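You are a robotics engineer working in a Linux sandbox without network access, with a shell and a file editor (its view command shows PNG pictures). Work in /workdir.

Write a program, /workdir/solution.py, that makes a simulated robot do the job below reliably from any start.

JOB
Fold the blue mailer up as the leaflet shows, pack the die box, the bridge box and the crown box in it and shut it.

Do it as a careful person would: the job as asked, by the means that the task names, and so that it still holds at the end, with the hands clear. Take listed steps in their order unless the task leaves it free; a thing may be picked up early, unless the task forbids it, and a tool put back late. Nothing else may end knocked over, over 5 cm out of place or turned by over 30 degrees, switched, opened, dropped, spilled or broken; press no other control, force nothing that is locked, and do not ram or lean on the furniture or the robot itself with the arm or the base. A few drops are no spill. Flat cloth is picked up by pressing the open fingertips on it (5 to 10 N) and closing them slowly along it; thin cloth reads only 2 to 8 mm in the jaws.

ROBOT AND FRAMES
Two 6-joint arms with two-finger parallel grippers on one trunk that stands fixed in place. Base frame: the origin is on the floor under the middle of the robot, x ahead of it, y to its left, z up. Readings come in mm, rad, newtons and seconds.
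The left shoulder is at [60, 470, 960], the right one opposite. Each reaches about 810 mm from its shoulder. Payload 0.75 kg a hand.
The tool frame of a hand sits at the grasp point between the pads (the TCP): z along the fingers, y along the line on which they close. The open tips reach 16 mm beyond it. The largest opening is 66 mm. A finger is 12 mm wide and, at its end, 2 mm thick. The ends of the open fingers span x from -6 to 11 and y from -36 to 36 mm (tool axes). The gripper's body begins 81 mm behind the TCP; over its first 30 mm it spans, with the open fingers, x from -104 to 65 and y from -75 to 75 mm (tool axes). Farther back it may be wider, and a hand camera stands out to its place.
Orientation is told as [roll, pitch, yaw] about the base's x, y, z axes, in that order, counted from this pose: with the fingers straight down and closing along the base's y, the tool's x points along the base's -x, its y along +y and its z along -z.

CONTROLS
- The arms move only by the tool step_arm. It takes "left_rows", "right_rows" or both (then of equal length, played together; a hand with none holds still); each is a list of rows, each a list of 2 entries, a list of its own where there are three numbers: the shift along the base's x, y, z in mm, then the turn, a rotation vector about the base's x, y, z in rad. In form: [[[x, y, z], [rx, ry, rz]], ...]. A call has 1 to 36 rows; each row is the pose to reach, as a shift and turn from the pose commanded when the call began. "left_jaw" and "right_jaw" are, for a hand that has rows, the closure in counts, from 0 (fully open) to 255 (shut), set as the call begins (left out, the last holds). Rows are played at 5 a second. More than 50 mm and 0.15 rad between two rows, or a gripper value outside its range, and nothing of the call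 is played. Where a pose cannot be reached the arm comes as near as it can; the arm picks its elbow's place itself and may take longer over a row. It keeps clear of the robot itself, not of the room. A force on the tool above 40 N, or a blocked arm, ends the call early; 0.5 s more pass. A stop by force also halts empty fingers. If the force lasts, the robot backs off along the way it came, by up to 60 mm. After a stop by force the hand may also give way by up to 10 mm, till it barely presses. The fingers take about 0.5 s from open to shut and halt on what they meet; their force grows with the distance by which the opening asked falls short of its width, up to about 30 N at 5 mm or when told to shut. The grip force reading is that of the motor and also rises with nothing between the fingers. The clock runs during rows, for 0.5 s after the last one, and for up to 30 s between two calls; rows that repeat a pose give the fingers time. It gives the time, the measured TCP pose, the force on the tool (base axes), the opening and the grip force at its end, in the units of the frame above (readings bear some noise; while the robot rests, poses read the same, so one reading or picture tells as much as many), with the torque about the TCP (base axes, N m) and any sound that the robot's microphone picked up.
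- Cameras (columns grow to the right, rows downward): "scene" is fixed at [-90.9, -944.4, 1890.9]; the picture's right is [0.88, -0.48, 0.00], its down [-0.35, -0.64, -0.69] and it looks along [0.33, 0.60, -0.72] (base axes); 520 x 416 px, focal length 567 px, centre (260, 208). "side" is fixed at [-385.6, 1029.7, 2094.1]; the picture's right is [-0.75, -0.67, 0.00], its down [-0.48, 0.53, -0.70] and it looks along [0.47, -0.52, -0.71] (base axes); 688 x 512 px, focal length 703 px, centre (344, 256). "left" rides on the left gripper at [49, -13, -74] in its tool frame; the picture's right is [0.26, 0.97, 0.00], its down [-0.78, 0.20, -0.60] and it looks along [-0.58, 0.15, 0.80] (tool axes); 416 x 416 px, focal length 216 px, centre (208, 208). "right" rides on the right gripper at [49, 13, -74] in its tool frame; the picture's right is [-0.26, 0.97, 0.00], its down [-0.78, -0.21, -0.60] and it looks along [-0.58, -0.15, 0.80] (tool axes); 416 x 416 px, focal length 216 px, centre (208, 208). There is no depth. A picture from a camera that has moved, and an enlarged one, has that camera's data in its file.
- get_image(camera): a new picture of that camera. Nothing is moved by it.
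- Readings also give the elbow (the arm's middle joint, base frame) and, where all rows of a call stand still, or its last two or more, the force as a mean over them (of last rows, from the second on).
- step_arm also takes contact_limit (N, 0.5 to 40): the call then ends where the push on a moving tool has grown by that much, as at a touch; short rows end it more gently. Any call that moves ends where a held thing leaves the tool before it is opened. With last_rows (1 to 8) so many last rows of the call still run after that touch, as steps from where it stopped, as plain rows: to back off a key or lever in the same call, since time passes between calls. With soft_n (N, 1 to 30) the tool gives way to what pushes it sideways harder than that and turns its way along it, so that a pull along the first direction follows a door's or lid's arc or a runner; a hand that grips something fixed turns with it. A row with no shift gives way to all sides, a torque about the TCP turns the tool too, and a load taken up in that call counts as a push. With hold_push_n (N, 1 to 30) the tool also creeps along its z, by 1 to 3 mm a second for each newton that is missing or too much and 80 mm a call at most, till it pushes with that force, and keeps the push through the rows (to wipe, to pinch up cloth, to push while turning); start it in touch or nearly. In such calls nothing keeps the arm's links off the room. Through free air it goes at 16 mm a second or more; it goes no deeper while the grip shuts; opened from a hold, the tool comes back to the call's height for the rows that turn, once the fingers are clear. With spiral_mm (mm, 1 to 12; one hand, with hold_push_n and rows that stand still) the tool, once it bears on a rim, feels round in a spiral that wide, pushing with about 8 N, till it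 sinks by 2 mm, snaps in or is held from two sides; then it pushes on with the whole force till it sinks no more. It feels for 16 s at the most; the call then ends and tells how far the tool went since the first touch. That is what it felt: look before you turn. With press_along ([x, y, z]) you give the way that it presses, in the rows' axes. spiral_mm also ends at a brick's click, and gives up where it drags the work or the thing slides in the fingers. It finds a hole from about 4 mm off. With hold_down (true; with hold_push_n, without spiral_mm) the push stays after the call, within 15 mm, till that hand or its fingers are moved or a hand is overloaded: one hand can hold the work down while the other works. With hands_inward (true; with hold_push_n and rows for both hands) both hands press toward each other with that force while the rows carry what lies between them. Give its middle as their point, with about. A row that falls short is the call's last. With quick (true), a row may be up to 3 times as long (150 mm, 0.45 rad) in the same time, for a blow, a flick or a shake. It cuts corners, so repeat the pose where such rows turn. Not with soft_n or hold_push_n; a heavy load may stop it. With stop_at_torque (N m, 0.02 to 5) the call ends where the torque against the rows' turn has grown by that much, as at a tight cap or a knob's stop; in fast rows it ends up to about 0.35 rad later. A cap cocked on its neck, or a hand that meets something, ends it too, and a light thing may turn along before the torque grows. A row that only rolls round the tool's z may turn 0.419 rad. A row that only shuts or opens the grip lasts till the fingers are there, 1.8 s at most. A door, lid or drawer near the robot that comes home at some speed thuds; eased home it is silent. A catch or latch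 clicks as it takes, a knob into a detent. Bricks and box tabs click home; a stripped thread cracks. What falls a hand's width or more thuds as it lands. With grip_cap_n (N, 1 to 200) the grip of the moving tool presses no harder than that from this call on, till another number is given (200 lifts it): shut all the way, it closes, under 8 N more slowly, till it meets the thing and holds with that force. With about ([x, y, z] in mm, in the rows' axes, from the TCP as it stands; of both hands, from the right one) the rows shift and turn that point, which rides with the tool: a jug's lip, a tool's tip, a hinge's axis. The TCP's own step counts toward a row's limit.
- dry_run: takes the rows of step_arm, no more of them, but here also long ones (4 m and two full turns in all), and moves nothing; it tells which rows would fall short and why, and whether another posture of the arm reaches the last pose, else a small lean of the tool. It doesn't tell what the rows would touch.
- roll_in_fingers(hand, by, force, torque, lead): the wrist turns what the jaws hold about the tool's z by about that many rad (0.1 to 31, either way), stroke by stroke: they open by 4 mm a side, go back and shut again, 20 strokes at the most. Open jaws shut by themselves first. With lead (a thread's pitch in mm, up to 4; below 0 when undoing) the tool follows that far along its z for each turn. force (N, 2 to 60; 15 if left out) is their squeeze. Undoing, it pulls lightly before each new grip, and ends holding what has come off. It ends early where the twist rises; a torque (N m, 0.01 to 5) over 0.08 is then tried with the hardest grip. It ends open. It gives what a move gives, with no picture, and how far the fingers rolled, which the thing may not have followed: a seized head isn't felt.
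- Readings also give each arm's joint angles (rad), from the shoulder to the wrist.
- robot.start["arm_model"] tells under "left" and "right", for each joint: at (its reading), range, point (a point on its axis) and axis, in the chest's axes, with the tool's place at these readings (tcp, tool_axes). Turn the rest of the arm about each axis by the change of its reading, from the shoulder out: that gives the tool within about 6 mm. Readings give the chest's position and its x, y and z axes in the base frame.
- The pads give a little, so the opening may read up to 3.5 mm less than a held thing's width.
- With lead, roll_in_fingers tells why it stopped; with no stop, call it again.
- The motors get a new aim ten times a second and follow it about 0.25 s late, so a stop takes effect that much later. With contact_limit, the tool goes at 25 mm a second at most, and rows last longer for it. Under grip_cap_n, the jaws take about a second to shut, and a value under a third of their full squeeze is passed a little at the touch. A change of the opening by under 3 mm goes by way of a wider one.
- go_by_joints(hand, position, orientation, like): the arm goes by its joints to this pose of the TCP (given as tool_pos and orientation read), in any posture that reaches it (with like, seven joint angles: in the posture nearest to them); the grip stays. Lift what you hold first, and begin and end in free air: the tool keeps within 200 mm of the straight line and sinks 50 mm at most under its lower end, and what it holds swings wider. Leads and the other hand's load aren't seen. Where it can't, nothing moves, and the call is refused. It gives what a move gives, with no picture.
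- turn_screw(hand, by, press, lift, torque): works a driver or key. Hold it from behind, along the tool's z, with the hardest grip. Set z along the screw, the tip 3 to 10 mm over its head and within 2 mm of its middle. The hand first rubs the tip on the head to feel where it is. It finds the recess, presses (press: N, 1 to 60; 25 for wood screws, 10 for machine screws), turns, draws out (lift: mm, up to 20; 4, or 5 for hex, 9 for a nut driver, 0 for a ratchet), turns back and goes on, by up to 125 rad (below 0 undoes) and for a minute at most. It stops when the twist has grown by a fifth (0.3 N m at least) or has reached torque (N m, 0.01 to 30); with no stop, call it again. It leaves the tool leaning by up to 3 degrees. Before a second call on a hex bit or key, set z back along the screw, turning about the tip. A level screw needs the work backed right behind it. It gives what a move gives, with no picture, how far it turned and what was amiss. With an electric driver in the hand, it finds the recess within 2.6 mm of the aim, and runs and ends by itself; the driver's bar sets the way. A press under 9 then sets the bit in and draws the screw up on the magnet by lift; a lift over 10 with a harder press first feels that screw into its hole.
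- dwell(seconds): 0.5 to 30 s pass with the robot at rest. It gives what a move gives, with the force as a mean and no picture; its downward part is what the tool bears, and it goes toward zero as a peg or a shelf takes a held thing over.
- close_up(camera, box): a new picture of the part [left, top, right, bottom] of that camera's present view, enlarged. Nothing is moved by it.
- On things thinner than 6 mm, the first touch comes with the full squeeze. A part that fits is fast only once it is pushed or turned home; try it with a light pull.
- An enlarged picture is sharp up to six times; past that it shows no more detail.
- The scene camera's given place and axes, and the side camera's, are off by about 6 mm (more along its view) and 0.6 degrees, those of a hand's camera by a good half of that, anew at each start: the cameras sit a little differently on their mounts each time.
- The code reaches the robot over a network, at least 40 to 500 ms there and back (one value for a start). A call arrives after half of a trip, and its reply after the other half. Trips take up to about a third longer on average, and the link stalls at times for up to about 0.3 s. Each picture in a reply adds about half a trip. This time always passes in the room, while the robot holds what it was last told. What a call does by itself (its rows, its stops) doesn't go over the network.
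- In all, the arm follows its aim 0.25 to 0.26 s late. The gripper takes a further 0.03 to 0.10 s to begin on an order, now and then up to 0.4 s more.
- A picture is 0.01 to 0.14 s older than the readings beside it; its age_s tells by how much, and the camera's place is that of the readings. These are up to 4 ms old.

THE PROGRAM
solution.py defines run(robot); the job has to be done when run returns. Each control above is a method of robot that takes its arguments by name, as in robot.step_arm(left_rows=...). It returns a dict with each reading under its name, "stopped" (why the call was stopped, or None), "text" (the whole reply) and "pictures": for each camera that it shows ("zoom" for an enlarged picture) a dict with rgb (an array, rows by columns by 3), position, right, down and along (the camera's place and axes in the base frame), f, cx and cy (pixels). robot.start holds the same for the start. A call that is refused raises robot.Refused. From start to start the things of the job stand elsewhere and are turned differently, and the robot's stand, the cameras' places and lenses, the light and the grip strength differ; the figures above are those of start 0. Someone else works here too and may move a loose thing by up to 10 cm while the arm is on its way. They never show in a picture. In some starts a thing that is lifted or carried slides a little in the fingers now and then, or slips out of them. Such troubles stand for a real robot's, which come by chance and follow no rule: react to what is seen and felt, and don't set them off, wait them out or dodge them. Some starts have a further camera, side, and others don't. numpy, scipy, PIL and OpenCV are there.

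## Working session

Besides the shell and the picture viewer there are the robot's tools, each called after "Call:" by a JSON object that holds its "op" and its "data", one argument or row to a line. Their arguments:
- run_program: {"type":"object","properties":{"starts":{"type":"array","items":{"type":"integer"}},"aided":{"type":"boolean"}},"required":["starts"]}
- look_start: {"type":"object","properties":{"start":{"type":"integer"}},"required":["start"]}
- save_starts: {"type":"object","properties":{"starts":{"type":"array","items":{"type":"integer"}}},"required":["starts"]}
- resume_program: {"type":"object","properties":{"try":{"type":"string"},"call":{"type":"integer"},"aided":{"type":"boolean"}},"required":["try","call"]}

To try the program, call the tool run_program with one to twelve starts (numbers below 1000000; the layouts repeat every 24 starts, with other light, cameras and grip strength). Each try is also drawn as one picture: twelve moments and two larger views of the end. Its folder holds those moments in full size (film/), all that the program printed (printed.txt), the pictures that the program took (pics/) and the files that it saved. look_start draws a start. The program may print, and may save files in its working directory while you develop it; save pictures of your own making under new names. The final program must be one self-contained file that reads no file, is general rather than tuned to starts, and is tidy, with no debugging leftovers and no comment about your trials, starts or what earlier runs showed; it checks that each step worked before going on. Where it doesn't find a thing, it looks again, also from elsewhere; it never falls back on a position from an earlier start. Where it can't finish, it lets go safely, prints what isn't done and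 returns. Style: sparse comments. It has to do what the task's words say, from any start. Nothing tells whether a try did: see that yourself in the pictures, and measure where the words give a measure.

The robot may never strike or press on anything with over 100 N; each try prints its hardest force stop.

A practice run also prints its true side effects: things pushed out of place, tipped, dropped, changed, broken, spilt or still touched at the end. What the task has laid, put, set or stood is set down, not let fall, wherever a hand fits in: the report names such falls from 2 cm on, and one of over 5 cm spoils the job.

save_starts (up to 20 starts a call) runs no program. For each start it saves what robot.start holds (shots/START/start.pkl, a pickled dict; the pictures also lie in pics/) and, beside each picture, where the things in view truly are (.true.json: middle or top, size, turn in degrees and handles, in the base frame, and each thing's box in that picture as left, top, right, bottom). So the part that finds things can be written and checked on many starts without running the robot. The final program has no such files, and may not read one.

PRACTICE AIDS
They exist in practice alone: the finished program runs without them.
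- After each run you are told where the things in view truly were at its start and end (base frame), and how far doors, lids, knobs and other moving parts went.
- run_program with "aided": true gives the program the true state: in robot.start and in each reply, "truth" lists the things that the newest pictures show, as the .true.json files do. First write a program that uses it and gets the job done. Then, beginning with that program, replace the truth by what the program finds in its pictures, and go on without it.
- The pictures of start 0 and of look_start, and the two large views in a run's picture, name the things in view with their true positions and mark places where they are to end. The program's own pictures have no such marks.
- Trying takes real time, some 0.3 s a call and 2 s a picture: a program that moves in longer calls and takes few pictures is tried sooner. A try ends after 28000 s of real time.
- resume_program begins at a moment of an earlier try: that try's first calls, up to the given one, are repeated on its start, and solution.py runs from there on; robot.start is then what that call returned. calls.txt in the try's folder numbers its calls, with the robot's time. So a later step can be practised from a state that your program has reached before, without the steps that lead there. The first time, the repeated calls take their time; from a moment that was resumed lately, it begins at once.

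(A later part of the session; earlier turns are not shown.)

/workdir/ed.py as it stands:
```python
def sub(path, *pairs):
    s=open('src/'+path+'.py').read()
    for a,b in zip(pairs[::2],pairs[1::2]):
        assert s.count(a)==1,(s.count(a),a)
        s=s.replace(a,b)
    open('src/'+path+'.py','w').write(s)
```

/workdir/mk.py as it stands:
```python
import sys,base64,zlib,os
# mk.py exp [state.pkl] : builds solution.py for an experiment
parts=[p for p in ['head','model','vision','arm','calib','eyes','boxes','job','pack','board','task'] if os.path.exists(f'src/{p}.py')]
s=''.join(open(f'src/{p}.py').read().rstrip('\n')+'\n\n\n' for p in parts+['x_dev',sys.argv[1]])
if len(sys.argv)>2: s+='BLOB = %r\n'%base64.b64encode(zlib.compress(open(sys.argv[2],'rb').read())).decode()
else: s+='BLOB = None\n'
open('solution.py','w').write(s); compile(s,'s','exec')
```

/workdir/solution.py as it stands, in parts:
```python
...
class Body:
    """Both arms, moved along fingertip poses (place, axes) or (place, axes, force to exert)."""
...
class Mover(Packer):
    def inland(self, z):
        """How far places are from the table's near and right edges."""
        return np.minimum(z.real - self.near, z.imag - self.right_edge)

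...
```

View /workdir/m.png

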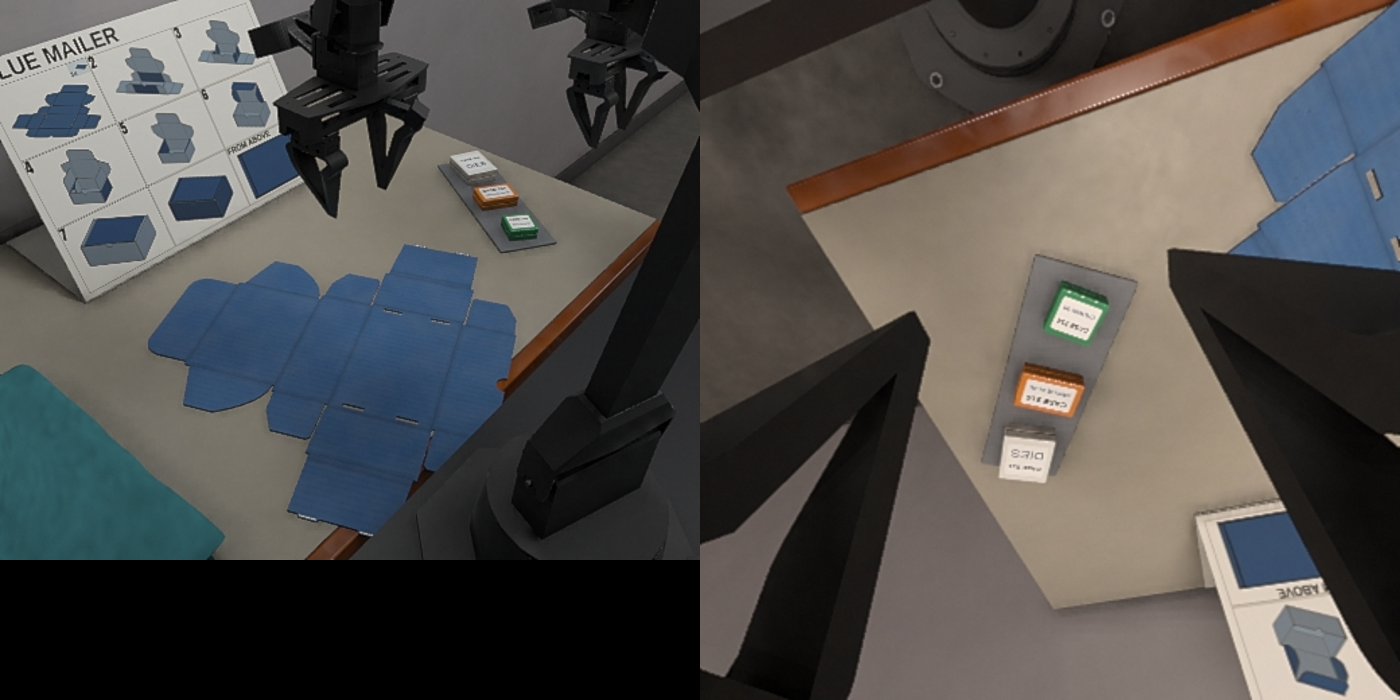

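```bash
cd /workdir; python - <<'E'
from ed import sub
sub('board', "(self.inland(z) > 9)", "(self.inland(z) > 15)")
E
python mk.py e49
mkdir -p /tmp/mk && cp solution.py mock.py mockall.py layouts.pkl /tmp/mk/ && cd /tmp/mk && ln -sfn /workdir/runs runs && ln -sfn /workdir/shots shots && (nohup python mockall.py > /workdir/m1.txt 2>&1 &)
```

```text
(no output)
```

Call:
{"op": "run_program", "data": {
  "starts": [27,48,30,43,45,26,28,29,32,33,36,39],
  "aided": true
}}

```text
start 27: the program ran to its end; ended at 726 s after 407 calls; force stops 0; side effects: case board was pushed out of place; picture: runs/117_start27/film.png
truly, at the start (base frame, mm): blue mailer middle [399.0, 325.0, 741.0], turned -66.0 degrees; die box middle [606.0, -81.0, 755.0], turned -102.0 degrees; blue mailer inside top [403.0, 327.0, 743.0], turned -66.0 degrees; bridge box middle [525.0, -55.0, 754.0], turned -108.0 degrees; crown box middle [449.0, -31.0, 754.0], turned -114.0 degrees; blue mailer left back ear middle [435.0, 461.0, 741.0], turned to 0.0 degrees (shut 90.0, open 0.0); blue mailer left outer wall middle [351.0, 436.0, 741.0], turned to -0.0 degrees (shut 90.0, open 0.0); blue mailer back wall middle [481.0, 361.0, 741.0], turned to -0.0 degrees (shut 90.0, open 0.0); blue mailer left wall top middle [336.0, 469.0, 741.0], turned to 0.0 degrees (shut 90.0, open 0.0); blue mailer left inner wall middle [322.0, 501.0, 741.0], turned to 0.0 degrees (shut 90.0, open 0.0); blue mailer left lid wing middle [521.0, 488.0, 741.0], turned to 0.0 degrees (shut 90.0, open 0.0); blue mailer left front ear middle [275.0, 391.0, 741.0], turned to -0.0 degrees (shut 90.0, open 0.0); blue mailer lid middle [561.0, 396.0, 741.0], turned to -0.0 degrees (shut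 90.0, open 0.0); blue mailer front wall middle [318.0, 290.0, 741.0], turned to 0.0 degrees (shut 90.0, open 0.0); blue mailer right back ear middle [524.0, 259.0, 741.0], turned to 0.0 degrees (shut 90.0, open 0.0); blue mailer right outer wall middle [448.0, 214.0, 741.0], turned to -0.0 degrees (shut 90.0, open 0.0)
truly, at the end (base frame, mm): blue mailer middle [412.0, 153.0, 742.0], turned -81.0 degrees; die box middle [660.0, -92.0, 755.0], turned -65.0 degrees; blue mailer inside top [416.0, 154.0, 743.0], turned -81.0 degrees; bridge box middle [579.0, -119.0, 754.0], turned -73.0 degrees; crown box middle [504.0, -146.0, 754.0], turned -79.0 degrees; blue mailer left inner wall middle [384.0, 338.0, 759.0], turned to 33.5 degrees (shut 90.0, open 0.0); folded teal shirt middle [529.0, 743.0, 769.0], turned -89.0 degrees; blue mailer left wall top middle [388.0, 309.0, 742.0], turned to 0.1 degrees (shut 90.0, open 0.0); folded teal shirt middle [536.0, 746.0, 749.0], turned -91.0 degrees; blue mailer left outer wall middle [394.0, 273.0, 742.0], turned to 0.0 degrees (shut 90.0, open 0.0); blue mailer left front ear middle [310.0, 249.0, 751.0], turned to 0.0 degrees (shut 90.0, open 0.0); blue mailer left back ear middle [486.0, 252.0, 767.0], turned to 85.6 degrees (shut 90.0, open 0.0); blue mailer left lid wing middle [571.0, 280.0, 742.0], turned to 0.4 degrees (shut 90.0, open 0.0); dispatch board middle [584.0, -119.0, 742.0], turned -72.0 degrees; blue mailer right inner wall middle [441.0, -36.0, 742.0], turned to 0.2 degrees (shut 90.0, open 0.0)
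truly, parts that move: blue mailer left back ear turns from 90 (shut) to 0 (open) degrees: 0 at the start, 0 to 87.7 on the way, 85.6 at the end; blue mailer left outer wall turns from 90 (shut) to 0 (open) degrees: -0 at the start, -0.2 to 0.2 on the way, 0 at the end; blue mailer back wall turns from 90 (shut) to 0 (open) degrees: -0 at the start, -0.4 to 4.3 on the way, -0.2 at the end; blue mailer left wall top turns from 90 (shut) to 0 (open) degrees: 0 at the start, -1.1 to 1.8 on the way, 0.1 at the end; blue mailer left inner wall turns from 90 (shut) to 0 (open) degrees: 0 at the start, 0 to 73 on the way, 33.5 at the end; blue mailer left lid wing turns from 90 (shut) to 0 (open) degrees: 0 at the start, 0 to 0.5 on the way, 0.4 at the end; blue mailer left front ear turns from 90 (shut) to 0 (open) degrees: -0 at the start, -0 to 0.1 on the way, 0 at the end; blue mailer lid turns from 90 (shut) to 0 (open) degrees: -0 at the start, -0 to 2.7 on the way, 0.2 at the end
FAILED 404 Trouble('could not fold the front wall') {'push the board aside': 4, 'bring the blank into place': 6, 'raise the left inner wall': 2, 'fold the front wall': 9}

start 48: the program ran to its end; ended at 1385 s after 960 calls; force stops 0; side effects: none; picture: runs/117_start48/film.png
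truly, at the start (base frame, mm): blue mailer middle [394.0, 269.0, 741.0], turned -79.0 degrees; die box middle [529.0, -16.0, 755.0], turned -60.0 degrees; blue mailer inside top [398.0, 269.0, 743.0], turned -79.0 degrees; bridge box middle [452.0, -51.0, 754.0], turned -66.0 degrees; crown box middle [379.0, -84.0, 754.0], turned -72.0 degrees; blue mailer front wall middle [307.0, 252.0, 741.0], turned to 0.0 degrees (shut 90.0, open 0.0); blue mailer back wall middle [482.0, 286.0, 741.0], turned to -0.0 degrees (shut 90.0, open 0.0); blue mailer left outer wall middle [371.0, 387.0, 741.0], turned to -0.0 degrees (shut 90.0, open 0.0); blue mailer left front ear middle [287.0, 360.0, 741.0], turned to -0.0 degrees (shut 90.0, open 0.0); blue mailer right outer wall middle [417.0, 150.0, 741.0], turned to -0.0 degrees (shut 90.0, open 0.0); blue mailer left back ear middle [459.0, 393.0, 741.0], turned to 0.0 degrees (shut 90.0, open 0.0); dispatch board middle [456.0, -49.0, 742.0], turned -66.0 degrees; blue mailer left wall top middle [364.0, 423.0, 741.0], turned to 0.0 degrees (shut 90.0, open 0.0); blue mailer right front ear middle [329.0, 144.0, 741.0], turned to -0.0 degrees (shut 90.0, open 0.0); blue mailer right back ear middle [501.0, 177.0, 741.0], turned to 0.0 degrees (shut 90.0, open 0.0); blue mailer right inner wall middle [431.0, 80.0, 741.0], turned to 0.0 degrees (shut 90.0, open 0.0)
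truly, at the end (base frame, mm): blue mailer middle [359.0, 119.0, 741.0], turned -84.0 degrees; die box middle [371.0, 155.0, 753.0], turned -82.0 degrees; blue mailer inside top [363.0, 119.0, 743.0], turned -84.0 degrees; bridge box middle [336.0, 87.0, 752.0], turned 96.0 degrees; crown box middle [384.0, 93.0, 752.0], turned -174.0 degrees; folded teal shirt middle [528.0, 743.0, 769.0], turned -89.0 degrees; folded teal shirt middle [535.0, 746.0, 749.0], turned -91.0 degrees; blue mailer left wall top middle [350.0, 204.0, 807.0], turned to 80.0 degrees (shut 90.0, open 0.0); blue mailer left outer wall middle [350.0, 207.0, 774.0], turned to 89.6 degrees (shut 90.0, open 0.0); blue mailer left back ear middle [385.0, 207.0, 775.0], turned to 89.5 degrees (shut 90.0, open 0.0); blue mailer left inner wall middle [351.0, 200.0, 776.0], turned to 99.3 degrees (shut 90.0, open 0.0); blue mailer left lid wing middle [361.0, 196.0, 780.0], turned to 90.5 degrees (shut 90.0, open 0.0); blue mailer left front ear middle [315.0, 200.0, 775.0], turned to 89.5 degrees (shut 90.0, open 0.0); dispatch board middle [463.0, -62.0, 742.0], turned -58.0 degrees; blue mailer lid middle [367.0, 120.0, 804.0], turned to 98.8 degrees (shut 90.0, open 0.0)
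truly, parts that move: blue mailer front wall turns from 90 (shut) to 0 (open) degrees: 0 at the start, 0 to 88 on the way, 83.9 at the end; blue mailer back wall turns from 90 (shut) to 0 (open) degrees: -0 at the start, -0.9 to 88.6 on the way, 83.6 at the end; blue mailer left outer wall turns from 90 (shut) to 0 (open) degrees: -0 at the start, -0.4 to 90.8 on the way, 89.6 at the end; blue mailer left front ear turns from 90 (shut) to 0 (open) degrees: -0 at the start, -0 to 158.8 on the way, 89.5 at the end; blue mailer right outer wall turns from 90 (shut) to 0 (open) degrees: -0 at the start, -4.4 to 90.5 on the way, 89.5 at the end; blue mailer left back ear turns from 90 (shut) to 0 (open) degrees: 0 at the start, 0 to 102 on the way, 89.5 at the end; blue mailer left wall top turns from 90 (shut) to 0 (open) degrees: 0 at the start, -0.8 to 84.1 on the way, 80 at the end; blue mailer right front ear turns from 90 (shut) to 0 (open) degrees: -0 at the start, -134.8 to 160.2 on the way, 89.4 at the end
DONE 958 84 {'push the board aside': 3, 'bring the blank into place': 7, 'raise the left inner wall': 2, 'raise the front wall': 2, 'fold the front wall': 6, 'take the back wall into the right hand': 2, 'let go of the mailer': 4, 'steady the mailer from the left': 2, 'push the board back': 3}

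start 30: the program ran to its end; ended at 685 s after 414 calls; force stops 0; side effects: case board was pushed out of place; picture: runs/117_start30/film.png
truly, at the start (base frame, mm): blue mailer middle [414.0, 211.0, 741.0], turned -67.0 degrees; die box middle [568.0, -33.0, 755.0], turned 41.0 degrees; blue mailer inside top [418.0, 213.0, 743.0], turned -67.0 degrees; bridge box middle [616.0, -103.0, 754.0], turned 34.0 degrees; crown box middle [661.0, -169.0, 754.0], turned 28.0 degrees; blue mailer front wall middle [332.0, 177.0, 741.0], turned to 0.0 degrees (shut 90.0, open 0.0); blue mailer right outer wall middle [461.0, 100.0, 741.0], turned to -0.0 degrees (shut 90.0, open 0.0); blue mailer back wall middle [496.0, 246.0, 741.0], turned to -0.0 degrees (shut 90.0, open 0.0); blue mailer right front ear middle [376.0, 76.0, 741.0], turned to -0.0 degrees (shut 90.0, open 0.0); blue mailer left outer wall middle [367.0, 323.0, 741.0], turned to -0.0 degrees (shut 90.0, open 0.0); blue mailer left front ear middle [291.0, 279.0, 741.0], turned to -0.0 degrees (shut 90.0, open 0.0); blue mailer right wall top middle [475.0, 66.0, 741.0], turned to 0.0 degrees (shut 90.0, open 0.0); blue mailer right back ear middle [538.0, 144.0, 741.0], turned to 0.0 degrees (shut 90.0, open 0.0); blue mailer left back ear middle [452.0, 346.0, 741.0], turned to 0.0 degrees (shut 90.0, open 0.0); blue mailer left wall top middle [353.0, 356.0, 741.0], turned to 0.0 degrees (shut 90.0, open 0.0); blue mailer right inner wall middle [489.0, 34.0, 741.0], turned to 0.0 degrees (shut 90.0, open 0.0)
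truly, at the end (base frame, mm): blue mailer middle [411.0, 151.0, 742.0], turned -81.0 degrees; die box middle [522.0, -121.0, 755.0], turned 66.0 degrees; blue mailer inside top [415.0, 152.0, 743.0], turned -81.0 degrees; bridge box middle [596.0, -164.0, 754.0], turned 60.0 degrees; crown box middle [665.0, -203.0, 754.0], turned 54.0 degrees; folded teal shirt middle [529.0, 643.0, 769.0], turned -89.0 degrees; blue mailer left inner wall middle [382.0, 336.0, 758.0], turned to 31.9 degrees (shut 90.0, open 0.0); folded teal shirt middle [536.0, 646.0, 749.0], turned -91.0 degrees; blue mailer left wall top middle [386.0, 306.0, 742.0], turned to -0.1 degrees (shut 90.0, open 0.0); blue mailer left outer wall middle [392.0, 271.0, 742.0], turned to 0.0 degrees (shut 90.0, open 0.0); blue mailer left front ear middle [315.0, 247.0, 762.0], turned to 0.2 degrees (shut 90.0, open 0.0); blue mailer left back ear middle [484.0, 252.0, 766.0], turned to 81.5 degrees (shut 90.0, open 0.0); dispatch board middle [591.0, -162.0, 742.0], turned 60.0 degrees; blue mailer left lid wing middle [570.0, 279.0, 742.0], turned to 0.4 degrees (shut 90.0, open 0.0); blue mailer right inner wall middle [442.0, -39.0, 743.0], turned to 0.1 degrees (shut 90.0, open 0.0); blue mailer front wall middle [332.0, 138.0, 763.0], turned to 41.8 degrees (shut 90.0, open 0.0)
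truly, parts that move: blue mailer front wall turns from 90 (shut) to 0 (open) degrees: 0 at the start, 0 to 58.4 on the way, 41.8 at the end; blue mailer right outer wall turns from 90 (shut) to 0 (open) degrees: -0 at the start, -1.1 to 0.6 on the way, 0.6 at the end; blue mailer back wall turns from 90 (shut) to 0 (open) degrees: -0 at the start, -0.4 to 0.4 on the way, -0.1 at the end; blue mailer right front ear turns from 90 (shut) to 0 (open) degrees: -0 at the start, -0 to 0.5 on the way, 0.4 at the end; blue mailer left outer wall turns from 90 (shut) to 0 (open) degrees: -0 at the start, -0.4 to 0.6 on the way, 0 at the end; blue mailer left front ear turns from 90 (shut) to 0 (open) degrees: -0 at the start, -0 to 0.2 on the way, 0.2 at the end; blue mailer right wall top turns from 90 (shut) to 0 (open) degrees: 0 at the start, -0.8 to 0.2 on the way, -0.1 at the end; blue mailer right back ear turns from 90 (shut) to 0 (open) degrees: 0 at the start, 0 to 0.8 on the way, 0.8 at the end
FAILED 411 Trouble('could not fold the front wall') {'push the board aside': 3, 'bring the blank into place': 9, 'raise the left inner wall': 2, 'raise the front wall': 2, 'fold the front wall': 9}

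start 43: the program ran to its end; ended at 1578 s after 932 calls; force stops 0; side effects: case board was pushed out of place; picture: runs/117_start43/film.png
truly, at the start (base frame, mm): blue mailer middle [337.0, 310.0, 741.0], turned -66.0 degrees; die box middle [512.0, -88.0, 755.0], turned -116.0 degrees; blue mailer inside top [340.0, 311.0, 743.0], turned -66.0 degrees; bridge box middle [440.0, -42.0, 754.0], turned -123.0 degrees; crown box middle [373.0, 1.0, 754.0], turned -129.0 degrees; dispatch board middle [444.0, -45.0, 742.0], turned -122.0 degrees; blue mailer right inner wall middle [416.0, 135.0, 741.0], turned to 0.0 degrees (shut 90.0, open 0.0); blue mailer front wall middle [256.0, 273.0, 741.0], turned to 0.0 degrees (shut 90.0, open 0.0); blue mailer left outer wall middle [287.0, 420.0, 741.0], turned to -0.0 degrees (shut 90.0, open 0.0); blue mailer back wall middle [418.0, 346.0, 741.0], turned to -0.0 degrees (shut 90.0, open 0.0); blue mailer right wall top middle [401.0, 167.0, 741.0], turned to 0.0 degrees (shut 90.0, open 0.0); blue mailer left front ear middle [212.0, 374.0, 741.0], turned to -0.0 degrees (shut 90.0, open 0.0); blue mailer right front ear middle [302.0, 173.0, 741.0], turned to -0.0 degrees (shut 90.0, open 0.0); blue mailer left back ear middle [371.0, 446.0, 741.0], turned to 0.0 degrees (shut 90.0, open 0.0); blue mailer left wall top middle [272.0, 453.0, 741.0], turned to 0.0 degrees (shut 90.0, open 0.0); blue mailer right outer wall middle [387.0, 199.0, 741.0], turned to -0.0 degrees (shut 90.0, open 0.0)
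truly, at the end (base frame, mm): blue mailer middle [474.0, 161.0, 741.0], turned -115.0 degrees; die box middle [502.0, 193.0, 753.0], turned -113.0 degrees; blue mailer inside top [478.0, 160.0, 743.0], turned -115.0 degrees; bridge box middle [433.0, 146.0, 752.0], turned -114.0 degrees; crown box middle [480.0, 127.0, 752.0], turned 155.0 degrees; folded teal shirt middle [479.0, 743.0, 769.0], turned -89.0 degrees; folded teal shirt middle [486.0, 746.0, 749.0], turned -91.0 degrees; blue mailer left front ear middle [482.0, 251.0, 772.0], turned to 89.5 degrees (shut 90.0, open 0.0); blue mailer left wall top middle [510.0, 239.0, 807.0], turned to 81.4 degrees (shut 90.0, open 0.0); blue mailer left lid wing middle [511.0, 228.0, 822.0], turned to 92.1 degrees (shut 90.0, open 0.0); blue mailer tuck flap middle [429.0, 182.0, 875.0], turned to 40.4 degrees (shut 90.0, open 0.0); blue mailer left outer wall middle [511.0, 242.0, 774.0], turned to 89.6 degrees (shut 90.0, open 0.0); blue mailer left inner wall middle [509.0, 235.0, 776.0], turned to 97.9 degrees (shut 90.0, open 0.0); blue mailer front wall middle [424.0, 185.0, 774.0], turned to 91.2 degrees (shut 90.0, open 0.0); blue mailer left back ear middle [542.0, 224.0, 775.0], turned to 89.5 degrees (shut 90.0, open 0.0); dispatch board middle [570.0, -127.0, 742.0], turned -87.0 degrees
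truly, parts that move: blue mailer right inner wall turns from 90 (shut) to 0 (open) degrees: 0 at the start, 0 to 108.7 on the way, 92.2 at the end; blue mailer front wall turns from 90 (shut) to 0 (open) degrees: 0 at the start, 0 to 91.2 on the way, 91.2 at the end; blue mailer left outer wall turns from 90 (shut) to 0 (open) degrees: -0 at the start, -0.1 to 90.7 on the way, 89.6 at the end; blue mailer back wall turns from 90 (shut) to 0 (open) degrees: -0 at the start, -0.5 to 89.7 on the way, 83.8 at the end; blue mailer right wall top turns from 90 (shut) to 0 (open) degrees: 0 at the start, -0.8 to 88.8 on the way, 87.1 at the end; blue mailer left front ear turns from 90 (shut) to 0 (open) degrees: -0 at the start, -0.8 to 157 on the way, 89.5 at the end; blue mailer right front ear turns from 90 (shut) to 0 (open) degrees: -0 at the start, -134.6 to 160.7 on the way, 89.5 at the end; blue mailer left back ear turns from 90 (shut) to 0 (open) degrees: 0 at the start, 0 to 101.1 on the way, 89.5 at the end
FAILED 927 Trouble('could not shut the lid') {'push the board aside': 3, 'raise the left inner wall': 2, 'let go of the mailer': 4, 'steady the mailer from the left': 2, 'shut the lid': 9}

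start 45: the program ran to its end; ended at 1318 s after 821 calls; force stops 0; side effects: none; picture: runs/117_start45/film.png
truly, at the start (base frame, mm): blue mailer middle [340.0, 311.0, 741.0], turned -115.0 degrees; die box middle [536.0, -99.0, 755.0], turned -171.0 degrees; blue mailer inside top [343.0, 310.0, 743.0], turned -115.0 degrees; bridge box middle [532.0, -14.0, 754.0], turned -178.0 degrees; crown box middle [528.0, 66.0, 754.0], turned 176.0 degrees; blue mailer front wall middle [259.0, 349.0, 741.0], turned to 0.0 degrees (shut 90.0, open 0.0); blue mailer left outer wall middle [391.0, 421.0, 741.0], turned to -0.0 degrees (shut 90.0, open 0.0); blue mailer back wall middle [420.0, 273.0, 741.0], turned to -0.0 degrees (shut 90.0, open 0.0); blue mailer left front ear middle [307.0, 448.0, 741.0], turned to -0.0 degrees (shut 90.0, open 0.0); blue mailer left wall top middle [407.0, 453.0, 741.0], turned to 0.0 degrees (shut 90.0, open 0.0); blue mailer left back ear middle [466.0, 373.0, 741.0], turned to 0.0 degrees (shut 90.0, open 0.0); blue mailer right outer wall middle [288.0, 202.0, 741.0], turned to -0.0 degrees (shut 90.0, open 0.0); blue mailer right front ear middle [213.0, 249.0, 741.0], turned to -0.0 degrees (shut 90.0, open 0.0); blue mailer left inner wall middle [422.0, 485.0, 741.0], turned to 0.0 degrees (shut 90.0, open 0.0); blue mailer right back ear middle [372.0, 174.0, 741.0], turned to 0.0 degrees (shut 90.0, open 0.0); blue mailer right wall top middle [272.0, 169.0, 741.0], turned to 0.0 degrees (shut 90.0, open 0.0)
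truly, at the end (base frame, mm): blue mailer middle [362.0, 130.0, 741.0], turned -85.0 degrees; die box middle [375.0, 167.0, 753.0], turned -86.0 degrees; blue mailer inside top [366.0, 130.0, 743.0], turned -85.0 degrees; bridge box middle [339.0, 97.0, 752.0], turned 94.0 degrees; crown box middle [391.0, 107.0, 752.0], turned 101.0 degrees; folded teal shirt middle [478.0, 743.0, 769.0], turned -89.0 degrees; folded teal shirt middle [485.0, 746.0, 749.0], turned -91.0 degrees; blue mailer left wall top middle [355.0, 215.0, 807.0], turned to 85.7 degrees (shut 90.0, open 0.0); blue mailer left outer wall middle [354.0, 218.0, 774.0], turned to 89.5 degrees (shut 90.0, open 0.0); blue mailer left back ear middle [389.0, 218.0, 775.0], turned to 89.4 degrees (shut 90.0, open 0.0); blue mailer left inner wall middle [355.0, 211.0, 775.0], turned to 93.6 degrees (shut 90.0, open 0.0); blue mailer left front ear middle [320.0, 212.0, 775.0], turned to 89.4 degrees (shut 90.0, open 0.0); blue mailer left lid wing middle [365.0, 206.0, 780.0], turned to 92.5 degrees (shut 90.0, open 0.0); blue mailer lid middle [370.0, 131.0, 804.0], turned to 98.6 degrees (shut 90.0, open 0.0)
truly, parts that move: blue mailer front wall turns from 90 (shut) to 0 (open) degrees: 0 at the start, 0 to 87.8 on the way, 83.8 at the end; blue mailer left outer wall turns from 90 (shut) to 0 (open) degrees: -0 at the start, -0.2 to 90.6 on the way, 89.5 at the end; blue mailer back wall turns from 90 (shut) to 0 (open) degrees: -0 at the start, -0.2 to 88.8 on the way, 83.8 at the end; blue mailer left front ear turns from 90 (shut) to 0 (open) degrees: -0 at the start, -0.4 to 156.8 on the way, 89.4 at the end; blue mailer left wall top turns from 90 (shut) to 0 (open) degrees: 0 at the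 start, -0.9 to 88.7 on the way, 85.7 at the end; blue mailer left back ear turns from 90 (shut) to 0 (open) degrees: 0 at the start, 0 to 96.5 on the way, 89.4 at the end; blue mailer right outer wall turns from 90 (shut) to 0 (open) degrees: -0 at the start, -2.3 to 90.5 on the way, 89.5 at the end; blue mailer right front ear turns from 90 (shut) to 0 (open) degrees: -0 at the start, -135.4 to 161.4 on the way, 89.4 at the end
DONE 819 67 {'push the board aside': 3, 'raise the left inner wall': 2, 'let go of the mailer': 4, 'steady the mailer from the left': 2, 'push the board back': 4}

start 26: the program ran to its end; ended at 1052 s after 658 calls; force stops 0; side effects: none; picture: runs/117_start26/film.png
truly, at the start (base frame, mm): blue mailer middle [359.0, 93.0, 741.0], turned -118.0 degrees; die box middle [530.0, -238.0, 755.0], turned -118.0 degrees; blue mailer inside top [363.0, 91.0, 743.0], turned -118.0 degrees; bridge box middle [460.0, -191.0, 754.0], turned -124.0 degrees; crown box middle [393.0, -147.0, 754.0], turned -130.0 degrees; blue mailer right outer wall middle [303.0, -14.0, 741.0], turned to -0.0 degrees (shut 90.0, open 0.0); blue mailer front wall middle [281.0, 134.0, 741.0], turned to 0.0 degrees (shut 90.0, open 0.0); blue mailer back wall middle [438.0, 51.0, 741.0], turned to -0.0 degrees (shut 90.0, open 0.0); blue mailer right front ear middle [230.0, 37.0, 741.0], turned to -0.0 degrees (shut 90.0, open 0.0); blue mailer right back ear middle [385.0, -46.0, 741.0], turned to 0.0 degrees (shut 90.0, open 0.0); blue mailer right wall top middle [286.0, -46.0, 741.0], turned to 0.0 degrees (shut 90.0, open 0.0); dispatch board middle [464.0, -194.0, 742.0], turned -124.0 degrees; blue mailer left outer wall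 middle [416.0, 200.0, 741.0], turned to -0.0 degrees (shut 90.0, open 0.0); blue mailer right inner wall middle [269.0, -77.0, 741.0], turned to 0.0 degrees (shut 90.0, open 0.0); blue mailer left front ear middle [334.0, 231.0, 741.0], turned to -0.0 degrees (shut 90.0, open 0.0); blue mailer left back ear middle [488.0, 149.0, 741.0], turned to 0.0 degrees (shut 90.0, open 0.0)
truly, at the end (base frame, mm): blue mailer middle [357.0, 124.0, 741.0], turned -81.0 degrees; die box middle [371.0, 169.0, 753.0], turned 97.0 degrees; blue mailer inside top [361.0, 125.0, 743.0], turned -81.0 degrees; bridge box middle [335.0, 91.0, 752.0], turned -82.0 degrees; crown box middle [386.0, 99.0, 752.0], turned -82.0 degrees; folded teal shirt middle [479.0, 593.0, 769.0], turned -89.0 degrees; folded teal shirt middle [486.0, 596.0, 749.0], turned -91.0 degrees; dispatch board middle [457.0, -213.0, 742.0], turned -115.0 degrees; blue mailer left wall top middle [344.0, 208.0, 807.0], turned to 86.1 degrees (shut 90.0, open 0.0); blue mailer left back ear middle [379.0, 213.0, 775.0], turned to 89.4 degrees (shut 90.0, open 0.0); blue mailer left outer wall middle [344.0, 211.0, 774.0], turned to 89.5 degrees (shut 90.0, open 0.0); blue mailer left inner wall middle [345.0, 204.0, 775.0], turned to 93.3 degrees (shut 90.0, open 0.0); blue mailer left lid wing middle [355.0, 201.0, 780.0], turned to 92.3 degrees (shut 90.0, open 0.0); blue mailer left front ear middle [310.0, 203.0, 775.0], turned to 89.4 degrees (shut 90.0, open 0.0); blue mailer lid middle [366.0, 125.0, 804.0], turned to 98.5 degrees (shut 90.0, open 0.0)
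truly, parts that move: blue mailer right outer wall turns from 90 (shut) to 0 (open) degrees: -0 at the start, -1.6 to 91.1 on the way, 89.5 at the end; blue mailer front wall turns from 90 (shut) to 0 (open) degrees: 0 at the start, 0 to 88.1 on the way, 83.9 at the end; blue mailer back wall turns from 90 (shut) to 0 (open) degrees: -0 at the start, -0.2 to 88.4 on the way, 83.9 at the end; blue mailer right front ear turns from 90 (shut) to 0 (open) degrees: -0 at the start, -134.8 to 159.4 on the way, 89.4 at the end; blue mailer right back ear turns from 90 (shut) to 0 (open) degrees: 0 at the start, -2.1 to 169.9 on the way, 89.4 at the end; blue mailer right wall top turns from 90 (shut) to 0 (open) degrees: 0 at the start, -0.9 to 89.4 on the way, 87.7 at the end; blue mailer left outer wall turns from 90 (shut) to 0 (open) degrees: -0 at the start, -0.2 to 90.6 on the way, 89.5 at the end; blue mailer right inner wall turns from 90 (shut) to 0 (open) degrees: 0 at the start, 0 to 108.8 on the way, 91.7 at the end
DONE 655 57 {'raise the left inner wall': 2, 'let go of the mailer': 4, 'steady the mailer from the left': 2}

start 28: the program ran to its end; ended at 929 s after 640 calls; force stops 0; side effects: none; picture: runs/117_start28/film.png
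truly, at the start (base frame, mm): blue mailer middle [378.0, 133.0, 741.0], turned -71.0 degrees; die box middle [531.0, -130.0, 755.0], turned -53.0 degrees; blue mailer inside top [382.0, 134.0, 743.0], turned -71.0 degrees; bridge box middle [458.0, -174.0, 754.0], turned -59.0 degrees; crown box middle [390.0, -216.0, 754.0], turned -65.0 degrees; blue mailer front wall middle [295.0, 104.0, 741.0], turned to 0.0 degrees (shut 90.0, open 0.0); dispatch board middle [463.0, -171.0, 742.0], turned -59.0 degrees; blue mailer left front ear middle [259.0, 208.0, 741.0], turned to -0.0 degrees (shut 90.0, open 0.0); blue mailer right front ear middle [332.0, 0.0, 741.0], turned to -0.0 degrees (shut 90.0, open 0.0); blue mailer right inner wall middle [442.0, -48.0, 741.0], turned to 0.0 degrees (shut 90.0, open 0.0); blue mailer left outer wall middle [338.0, 247.0, 741.0], turned to -0.0 degrees (shut 90.0, open 0.0); blue mailer right wall top middle [430.0, -15.0, 741.0], turned to 0.0 degrees (shut 90.0, open 0.0); blue mailer left wall top middle [327.0, 281.0, 741.0], turned to 0.0 degrees (shut 90.0, open 0.0); blue mailer right outer wall middle [418.0, 19.0, 741.0], turned to -0.0 degrees (shut 90.0, open 0.0); blue mailer back wall middle [463.0, 162.0, 741.0], turned to -0.0 degrees (shut 90.0, open 0.0); blue mailer left back ear middle [425.0, 266.0, 741.0], turned to 0.0 degrees (shut 90.0, open 0.0)
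truly, at the end (base frame, mm): blue mailer middle [356.0, 138.0, 741.0], turned -84.0 degrees; die box middle [372.0, 178.0, 753.0], turned 89.0 degrees; blue mailer inside top [359.0, 138.0, 743.0], turned -84.0 degrees; bridge box middle [332.0, 105.0, 752.0], turned 95.0 degrees; crown box middle [382.0, 112.0, 752.0], turned -84.0 degrees; folded teal shirt middle [479.0, 593.0, 769.0], turned -89.0 degrees; folded teal shirt middle [486.0, 596.0, 749.0], turned -91.0 degrees; dispatch board middle [463.0, -171.0, 742.0], turned -59.0 degrees; blue mailer left wall top middle [346.0, 222.0, 807.0], turned to 86.0 degrees (shut 90.0, open 0.0); blue mailer left outer wall middle [346.0, 226.0, 774.0], turned to 89.5 degrees (shut 90.0, open 0.0); blue mailer left back ear middle [381.0, 226.0, 775.0], turned to 89.4 degrees (shut 90.0, open 0.0); blue mailer left inner wall middle [347.0, 219.0, 775.0], turned to 93.3 degrees (shut 90.0, open 0.0); blue mailer left front ear middle [311.0, 218.0, 775.0], turned to 89.4 degrees (shut 90.0, open 0.0); blue mailer left lid wing middle [356.0, 215.0, 780.0], turned to 91.0 degrees (shut 90.0, open 0.0); blue mailer lid middle [364.0, 139.0, 804.0], turned to 98.5 degrees (shut 90.0, open 0.0)
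truly, parts that move: blue mailer front wall turns from 90 (shut) to 0 (open) degrees: 0 at the start, 0 to 89.4 on the way, 83.9 at the end; blue mailer left front ear turns from 90 (shut) to 0 (open) degrees: -0 at the start, -0.4 to 157.3 on the way, 89.4 at the end; blue mailer right front ear turns from 90 (shut) to 0 (open) degrees: -0 at the start, -134.7 to 159.1 on the way, 89.4 at the end; blue mailer right inner wall turns from 90 (shut) to 0 (open) degrees: 0 at the start, 0 to 109.1 on the way, 91.7 at the end; blue mailer left outer wall turns from 90 (shut) to 0 (open) degrees: -0 at the start, -0.1 to 90.6 on the way, 89.5 at the end; blue mailer right wall top turns from 90 (shut) to 0 (open) degrees: 0 at the start, -0.9 to 89.5 on the way, 87.6 at the end; blue mailer left wall top turns from 90 (shut) to 0 (open) degrees: 0 at the start, -1 to 89 on the way, 86 at the end; blue mailer right outer wall turns from 90 (shut) to 0 (open) degrees: -0 at the start, -2.7 to 90.7 on the way, 89.5 at the end
DONE 637 57 {'raise the left inner wall': 2, 'let go of the mailer': 4, 'steady the mailer from the left': 2}

start 29: the program ran to its end; ended at 623 s after 377 calls; force stops 1, the hardest at 40 N; side effects: none; picture: runs/117_start29/film.png
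truly, at the start (base frame, mm): blue mailer middle [389.0, 149.0, 741.0], turned -81.0 degrees; die box middle [626.0, -119.0, 755.0], turned -50.0 degrees; blue mailer inside top [393.0, 149.0, 743.0], turned -81.0 degrees; bridge box middle [556.0, -167.0, 754.0], turned -56.0 degrees; crown box middle [490.0, -212.0, 754.0], turned -62.0 degrees; blue mailer front wall middle [301.0, 136.0, 741.0], turned to 0.0 degrees (shut 90.0, open 0.0); blue mailer left front ear middle [286.0, 245.0, 741.0], turned to -0.0 degrees (shut 90.0, open 0.0); blue mailer right front ear middle [318.0, 27.0, 741.0], turned to -0.0 degrees (shut 90.0, open 0.0); blue mailer left outer wall middle [371.0, 269.0, 741.0], turned to -0.0 degrees (shut 90.0, open 0.0); blue mailer right outer wall middle [407.0, 29.0, 741.0], turned to -0.0 degrees (shut 90.0, open 0.0); blue mailer back wall middle [477.0, 162.0, 741.0], turned to -0.0 degrees (shut 90.0, open 0.0); blue mailer left wall top middle [366.0, 304.0, 741.0], turned to 0.0 degrees (shut 90.0, open 0.0); blue mailer right wall top middle [412.0, -6.0, 741.0], turned to 0.0 degrees (shut 90.0, open 0.0); blue mailer left back ear middle [459.0, 271.0, 741.0], turned to 0.0 degrees (shut 90.0, open 0.0); blue mailer right back ear middle [492.0, 53.0, 741.0], turned to 0.0 degrees (shut 90.0, open 0.0); blue mailer left inner wall middle [360.0, 339.0, 741.0], turned to 0.0 degrees (shut 90.0, open 0.0)
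truly, at the end (base frame, mm): blue mailer middle [412.0, 152.0, 742.0], turned -81.0 degrees; die box middle [626.0, -119.0, 755.0], turned -50.0 degrees; blue mailer inside top [416.0, 152.0, 743.0], turned -81.0 degrees; bridge box middle [556.0, -167.0, 754.0], turned -56.0 degrees; crown box middle [490.0, -212.0, 754.0], turned -62.0 degrees; folded teal shirt middle [529.0, 643.0, 769.0], turned -89.0 degrees; folded teal shirt middle [536.0, 646.0, 749.0], turned -91.0 degrees; blue mailer left inner wall middle [384.0, 337.0, 759.0], turned to 32.7 degrees (shut 90.0, open 0.0); blue mailer left wall top middle [389.0, 307.0, 742.0], turned to -0.0 degrees (shut 90.0, open 0.0); blue mailer left outer wall middle [394.0, 271.0, 742.0], turned to 0.0 degrees (shut 90.0, open 0.0); blue mailer left front ear middle [317.0, 248.0, 762.0], turned to 0.3 degrees (shut 90.0, open 0.0); blue mailer left back ear middle [485.0, 253.0, 766.0], turned to 80.9 degrees (shut 90.0, open 0.0); dispatch board middle [560.0, -164.0, 742.0], turned -56.0 degrees; blue mailer left lid wing middle [572.0, 278.0, 742.0], turned to 0.3 degrees (shut 90.0, open 0.0); blue mailer right inner wall middle [441.0, -38.0, 742.0], turned to 0.1 degrees (shut 90.0, open 0.0); blue mailer front wall middle [332.0, 139.0, 763.0], turned to 41.3 degrees (shut 90.0, open 0.0)
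truly, parts that move: blue mailer front wall turns from 90 (shut) to 0 (open) degrees: 0 at the start, 0 to 67.8 on the way, 41.3 at the end; blue mailer left front ear turns from 90 (shut) to 0 (open) degrees: -0 at the start, -0 to 0.4 on the way, 0.3 at the end; blue mailer right front ear turns from 90 (shut) to 0 (open) degrees: -0 at the start, -0 to 0.5 on the way, 0.3 at the end; blue mailer left outer wall turns from 90 (shut) to 0 (open) degrees: -0 at the start, -0.5 to 0.5 on the way, 0 at the end; blue mailer right outer wall turns from 90 (shut) to 0 (open) degrees: -0 at the start, -1.1 to 0.7 on the way, 0.4 at the end; blue mailer back wall turns from 90 (shut) to 0 (open) degrees: -0 at the start, -0.3 to 0.4 on the way, -0.1 at the end; blue mailer left wall top turns from 90 (shut) to 0 (open) degrees: 0 at the start, -0.9 to 4.2 on the way, -0 at the end; blue mailer right wall top turns from 90 (shut) to 0 (open) degrees: 0 at the start, -0.8 to 0.1 on the way, -0.1 at the end
FAILED 374 Trouble('could not fold the front wall') {'bring the blank into place': 10, 'raise the left inner wall': 2, 'raise the front wall': 3, 'fold the front wall': 9}

start 32: the program ran to its end; ended at 1366 s after 741 calls; force stops 0; side effects: none; picture: runs/117_start32/film.png
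truly, at the start (base frame, mm): blue mailer middle [359.0, 112.0, 741.0], turned -79.0 degrees; die box middle [586.0, -234.0, 755.0], turned -56.0 degrees; blue mailer inside top [362.0, 113.0, 743.0], turned -79.0 degrees; bridge box middle [511.0, -273.0, 754.0], turned -63.0 degrees; crown box middle [440.0, -310.0, 754.0], turned -69.0 degrees; blue mailer front wall middle [272.0, 95.0, 741.0], turned to 0.0 degrees (shut 90.0, open 0.0); blue mailer right outer wall middle [382.0, -7.0, 741.0], turned to -0.0 degrees (shut 90.0, open 0.0); blue mailer right front ear middle [294.0, -13.0, 741.0], turned to -0.0 degrees (shut 90.0, open 0.0); blue mailer back wall middle [446.0, 129.0, 741.0], turned to -0.0 degrees (shut 90.0, open 0.0); blue mailer right wall top middle [389.0, -42.0, 741.0], turned to 0.0 degrees (shut 90.0, open 0.0); blue mailer right back ear middle [466.0, 21.0, 741.0], turned to 0.0 degrees (shut 90.0, open 0.0); blue mailer left outer wall middle [335.0, 231.0, 741.0], turned to -0.0 degrees (shut 90.0, open 0.0); blue mailer left front ear middle [251.0, 203.0, 741.0], turned to -0.0 degrees (shut 90.0, open 0.0); blue mailer right inner wall middle [396.0, -76.0, 741.0], turned to 0.0 degrees (shut 90.0, open 0.0); blue mailer left back ear middle [423.0, 237.0, 741.0], turned to 0.0 degrees (shut 90.0, open 0.0); blue mailer left wall top middle [328.0, 266.0, 741.0], turned to 0.0 degrees (shut 90.0, open 0.0)
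truly, at the end (base frame, mm): blue mailer middle [358.0, 119.0, 741.0], turned -83.0 degrees; die box middle [372.0, 158.0, 753.0], turned -84.0 degrees; bridge box middle [335.0, 86.0, 752.0], turned 95.0 degrees; crown box middle [385.0, 95.0, 752.0], turned 5.0 degrees; folded teal shirt middle [479.0, 543.0, 769.0], turned -89.0 degrees; folded teal shirt middle [486.0, 546.0, 749.0], turned -91.0 degrees; dispatch board middle [515.0, -271.0, 742.0], turned -62.0 degrees; blue mailer left wall top middle [347.0, 204.0, 807.0], turned to 87.5 degrees (shut 90.0, open 0.0); blue mailer left outer wall middle [347.0, 207.0, 774.0], turned to 89.5 degrees (shut 90.0, open 0.0); blue mailer left back ear middle [382.0, 208.0, 775.0], turned to 89.4 degrees (shut 90.0, open 0.0); blue mailer left inner wall middle [348.0, 200.0, 775.0], turned to 91.8 degrees (shut 90.0, open 0.0); blue mailer left front ear middle [313.0, 200.0, 775.0], turned to 89.4 degrees (shut 90.0, open 0.0); blue mailer left lid wing middle [358.0, 195.0, 780.0], turned to 93.5 degrees (shut 90.0, open 0.0); blue mailer lid middle [366.0, 120.0, 804.0], turned to 98.5 degrees (shut 90.0, open 0.0)
truly, parts that move: blue mailer front wall turns from 90 (shut) to 0 (open) degrees: 0 at the start, 0 to 88.4 on the way, 83.9 at the end; blue mailer right outer wall turns from 90 (shut) to 0 (open) degrees: -0 at the start, -2 to 91.4 on the way, 89.5 at the end; blue mailer right front ear turns from 90 (shut) to 0 (open) degrees: -0 at the start, -134.8 to 158.8 on the way, 89.4 at the end; blue mailer back wall turns from 90 (shut) to 0 (open) degrees: -0 at the start, -0.2 to 89.2 on the way, 83.8 at the end; blue mailer right wall top turns from 90 (shut) to 0 (open) degrees: 0 at the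 start, -0.5 to 90.9 on the way, 87.3 at the end; blue mailer right back ear turns from 90 (shut) to 0 (open) degrees: 0 at the start, -0.6 to 169.7 on the way, 89.4 at the end; blue mailer left outer wall turns from 90 (shut) to 0 (open) degrees: -0 at the start, -0.2 to 90.8 on the way, 89.5 at the end; blue mailer left front ear turns from 90 (shut) to 0 (open) degrees: -0 at the start, -1.2 to 156.4 on the way, 89.4 at the end
DONE 738 60 {'raise the left back ear': 2, 'raise the left inner wall': 2, 'raise the front wall': 3, 'let go of the mailer': 4, 'steady the mailer from the left': 2}

start 33: the program ran to its end; ended at 1491 s after 756 calls; force stops 0; side effects: none; picture: runs/117_start33/film.png
truly, at the start (base frame, mm): blue mailer middle [364.0, 79.0, 741.0], turned -64.0 degrees; die box middle [528.0, -155.0, 755.0], turned -58.0 degrees; blue mailer inside top [367.0, 81.0, 743.0], turned -64.0 degrees; bridge box middle [452.0, -193.0, 754.0], turned -64.0 degrees; crown box middle [380.0, -228.0, 754.0], turned -70.0 degrees; blue mailer left outer wall middle [311.0, 188.0, 741.0], turned to -0.0 degrees (shut 90.0, open 0.0); blue mailer front wall middle [284.0, 41.0, 741.0], turned to 0.0 degrees (shut 90.0, open 0.0); blue mailer left front ear middle [237.0, 140.0, 741.0], turned to -0.0 degrees (shut 90.0, open 0.0); blue mailer back wall middle [444.0, 118.0, 741.0], turned to -0.0 degrees (shut 90.0, open 0.0); blue mailer left wall top middle [295.0, 220.0, 741.0], turned to 0.0 degrees (shut 90.0, open 0.0); blue mailer left back ear middle [394.0, 217.0, 741.0], turned to 0.0 degrees (shut 90.0, open 0.0); blue mailer left inner wall middle [280.0, 252.0, 741.0], turned to 0.0 degrees (shut 90.0, open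 0.0); blue mailer right outer wall middle [417.0, -29.0, 741.0], turned to -0.0 degrees (shut 90.0, open 0.0); blue mailer right front ear middle [333.0, -58.0, 741.0], turned to -0.0 degrees (shut 90.0, open 0.0); blue mailer right back ear middle [491.0, 19.0, 741.0], turned to 0.0 degrees (shut 90.0, open 0.0); blue mailer lid middle [522.0, 157.0, 741.0], turned to -0.0 degrees (shut 90.0, open 0.0)
truly, at the end (base frame, mm): blue mailer middle [368.0, 122.0, 741.0], turned -84.0 degrees; blue mailer inside top [372.0, 122.0, 743.0], turned -84.0 degrees; crown box middle [390.0, 97.0, 752.0], turned -85.0 degrees; folded teal shirt middle [479.0, 543.0, 769.0], turned -89.0 degrees; folded teal shirt middle [486.0, 546.0, 749.0], turned -91.0 degrees; dispatch board middle [460.0, -200.0, 742.0], turned -63.0 degrees; blue mailer left wall top middle [360.0, 207.0, 807.0], turned to 86.6 degrees (shut 90.0, open 0.0); blue mailer left outer wall middle [359.0, 210.0, 774.0], turned to 89.5 degrees (shut 90.0, open 0.0); blue mailer left back ear middle [394.0, 210.0, 775.0], turned to 89.4 degrees (shut 90.0, open 0.0); blue mailer left inner wall middle [360.0, 203.0, 775.0], turned to 92.8 degrees (shut 90.0, open 0.0); blue mailer left front ear middle [325.0, 203.0, 775.0], turned to 89.4 degrees (shut 90.0, open 0.0); blue mailer left lid wing middle [370.0, 197.0, 780.0], turned to 94.9 degrees (shut 90.0, open 0.0); blue mailer lid middle [377.0, 122.0, 804.0], turned to 98.6 degrees (shut 90.0, open 0.0)
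truly, parts that move: blue mailer left outer wall turns from 90 (shut) to 0 (open) degrees: -0 at the start, -0.1 to 90.6 on the way, 89.5 at the end; blue mailer front wall turns from 90 (shut) to 0 (open) degrees: 0 at the start, -0.1 to 89 on the way, 83.8 at the end; blue mailer left front ear turns from 90 (shut) to 0 (open) degrees: -0 at the start, -0.2 to 156.2 on the way, 89.4 at the end; blue mailer back wall turns from 90 (shut) to 0 (open) degrees: -0 at the start, -0.1 to 88.2 on the way, 83.8 at the end; blue mailer left wall top turns from 90 (shut) to 0 (open) degrees: 0 at the start, -1.3 to 91 on the way, 86.6 at the end; blue mailer left back ear turns from 90 (shut) to 0 (open) degrees: 0 at the start, 0 to 95.6 on the way, 89.4 at the end; blue mailer left inner wall turns from 90 (shut) to 0 (open) degrees: 0 at the start, -0.1 to 109.4 on the way, 92.8 at the end; blue mailer right outer wall turns from 90 (shut) to 0 (open) degrees: -0 at the start, -1.3 to 90.6 on the way, 89.5 at the end
DONE 753 63 {'raise the left back ear': 2, 'raise the left inner wall': 2, 'let go of the mailer': 4, 'steady the mailer from the left': 2, 'lock the right side': 3}

start 36: the program ran to its end; ended at 1135 s after 771 calls; force stops 2, the hardest at 40 N; side effects: none; picture: runs/117_start36/film.png
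truly, at the start (base frame, mm): blue mailer middle [376.0, 167.0, 741.0], turned -129.0 degrees; die box middle [616.0, -218.0, 755.0], turned -98.0 degrees; blue mailer inside top [380.0, 165.0, 743.0], turned -129.0 degrees; bridge box middle [534.0, -197.0, 754.0], turned -104.0 degrees; crown box middle [456.0, -178.0, 754.0], turned -110.0 degrees; dispatch board middle [539.0, -198.0, 742.0], turned -104.0 degrees; blue mailer right outer wall middle [300.0, 73.0, 741.0], turned to -0.0 degrees (shut 90.0, open 0.0); blue mailer right front ear middle [239.0, 137.0, 741.0], turned to -0.0 degrees (shut 90.0, open 0.0); blue mailer right wall top middle [278.0, 45.0, 741.0], turned to -0.0 degrees (shut 90.0, open 0.0); blue mailer front wall middle [308.0, 223.0, 741.0], turned to 0.0 degrees (shut 90.0, open 0.0); blue mailer right back ear middle [375.0, 26.0, 741.0], turned to 0.0 degrees (shut 90.0, open 0.0); blue mailer back wall middle [446.0, 111.0, 741.0], turned to -0.0 degrees (shut 90.0, open 0.0); blue mailer right inner wall middle [255.0, 18.0, 741.0], turned to 0.0 degrees (shut 90.0, open 0.0); blue mailer right lid wing middle [450.0, -23.0, 741.0], turned to 0.0 degrees (shut 90.0, open 0.0); blue mailer left outer wall middle [453.0, 261.0, 741.0], turned to -0.0 degrees (shut 90.0, open 0.0); blue mailer left front ear middle [378.0, 308.0, 741.0], turned to -0.0 degrees (shut 90.0, open 0.0)
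truly, at the end (base frame, mm): blue mailer middle [356.0, 124.0, 741.0], turned -83.0 degrees; die box middle [371.0, 163.0, 753.0], turned -84.0 degrees; blue mailer inside top [360.0, 125.0, 743.0], turned -83.0 degrees; crown box middle [383.0, 99.0, 752.0], turned -83.0 degrees; folded teal shirt middle [479.0, 643.0, 769.0], turned -89.0 degrees; folded teal shirt middle [486.0, 646.0, 749.0], turned -91.0 degrees; dispatch board middle [539.0, -198.0, 742.0], turned -104.0 degrees; blue mailer left wall top middle [346.0, 209.0, 807.0], turned to 85.5 degrees (shut 90.0, open 0.0); blue mailer left back ear middle [380.0, 213.0, 775.0], turned to 89.4 degrees (shut 90.0, open 0.0); blue mailer left outer wall middle [345.0, 212.0, 774.0], turned to 89.5 degrees (shut 90.0, open 0.0); blue mailer left inner wall middle [346.0, 205.0, 775.0], turned to 93.8 degrees (shut 90.0, open 0.0); blue mailer left lid wing middle [356.0, 201.0, 780.0], turned to 91.2 degrees (shut 90.0, open 0.0); blue mailer left front ear middle [311.0, 204.0, 775.0], turned to 89.4 degrees (shut 90.0, open 0.0); blue mailer lid middle [365.0, 125.0, 804.0], turned to 98.6 degrees (shut 90.0, open 0.0)
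truly, parts that move: blue mailer right outer wall turns from 90 (shut) to 0 (open) degrees: -0 at the start, -1.9 to 92.9 on the way, 89.5 at the end; blue mailer right front ear turns from 90 (shut) to 0 (open) degrees: -0 at the start, -134.9 to 163.8 on the way, 89.4 at the end; blue mailer right wall top turns from 90 (shut) to 0 (open) degrees: -0 at the start, -0.6 to 88.8 on the way, 86.8 at the end; blue mailer front wall turns from 90 (shut) to 0 (open) degrees: 0 at the start, 0 to 88.8 on the way, 83.8 at the end; blue mailer right back ear turns from 90 (shut) to 0 (open) degrees: 0 at the start, -1.6 to 169.5 on the way, 89.4 at the end; blue mailer back wall turns from 90 (shut) to 0 (open) degrees: -0 at the start, -0.2 to 89.5 on the way, 83.8 at the end; blue mailer right inner wall turns from 90 (shut) to 0 (open) degrees: 0 at the start, -20.9 to 110.6 on the way, 92.5 at the end; blue mailer right lid wing turns from 90 (shut) to 0 (open) degrees: 0 at the start, 0 to 172 on the way, 89.8 at the end
DONE 768 67 {'raise the left inner wall': 2, 'raise the front wall': 5, 'let go of the mailer': 4, 'steady the mailer from the left': 2, 'fold the right side': 2}

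start 39: the program ran to its end; ended at 1581 s after 904 calls; force stops 0; side effects: none; picture: runs/117_start39/film.png
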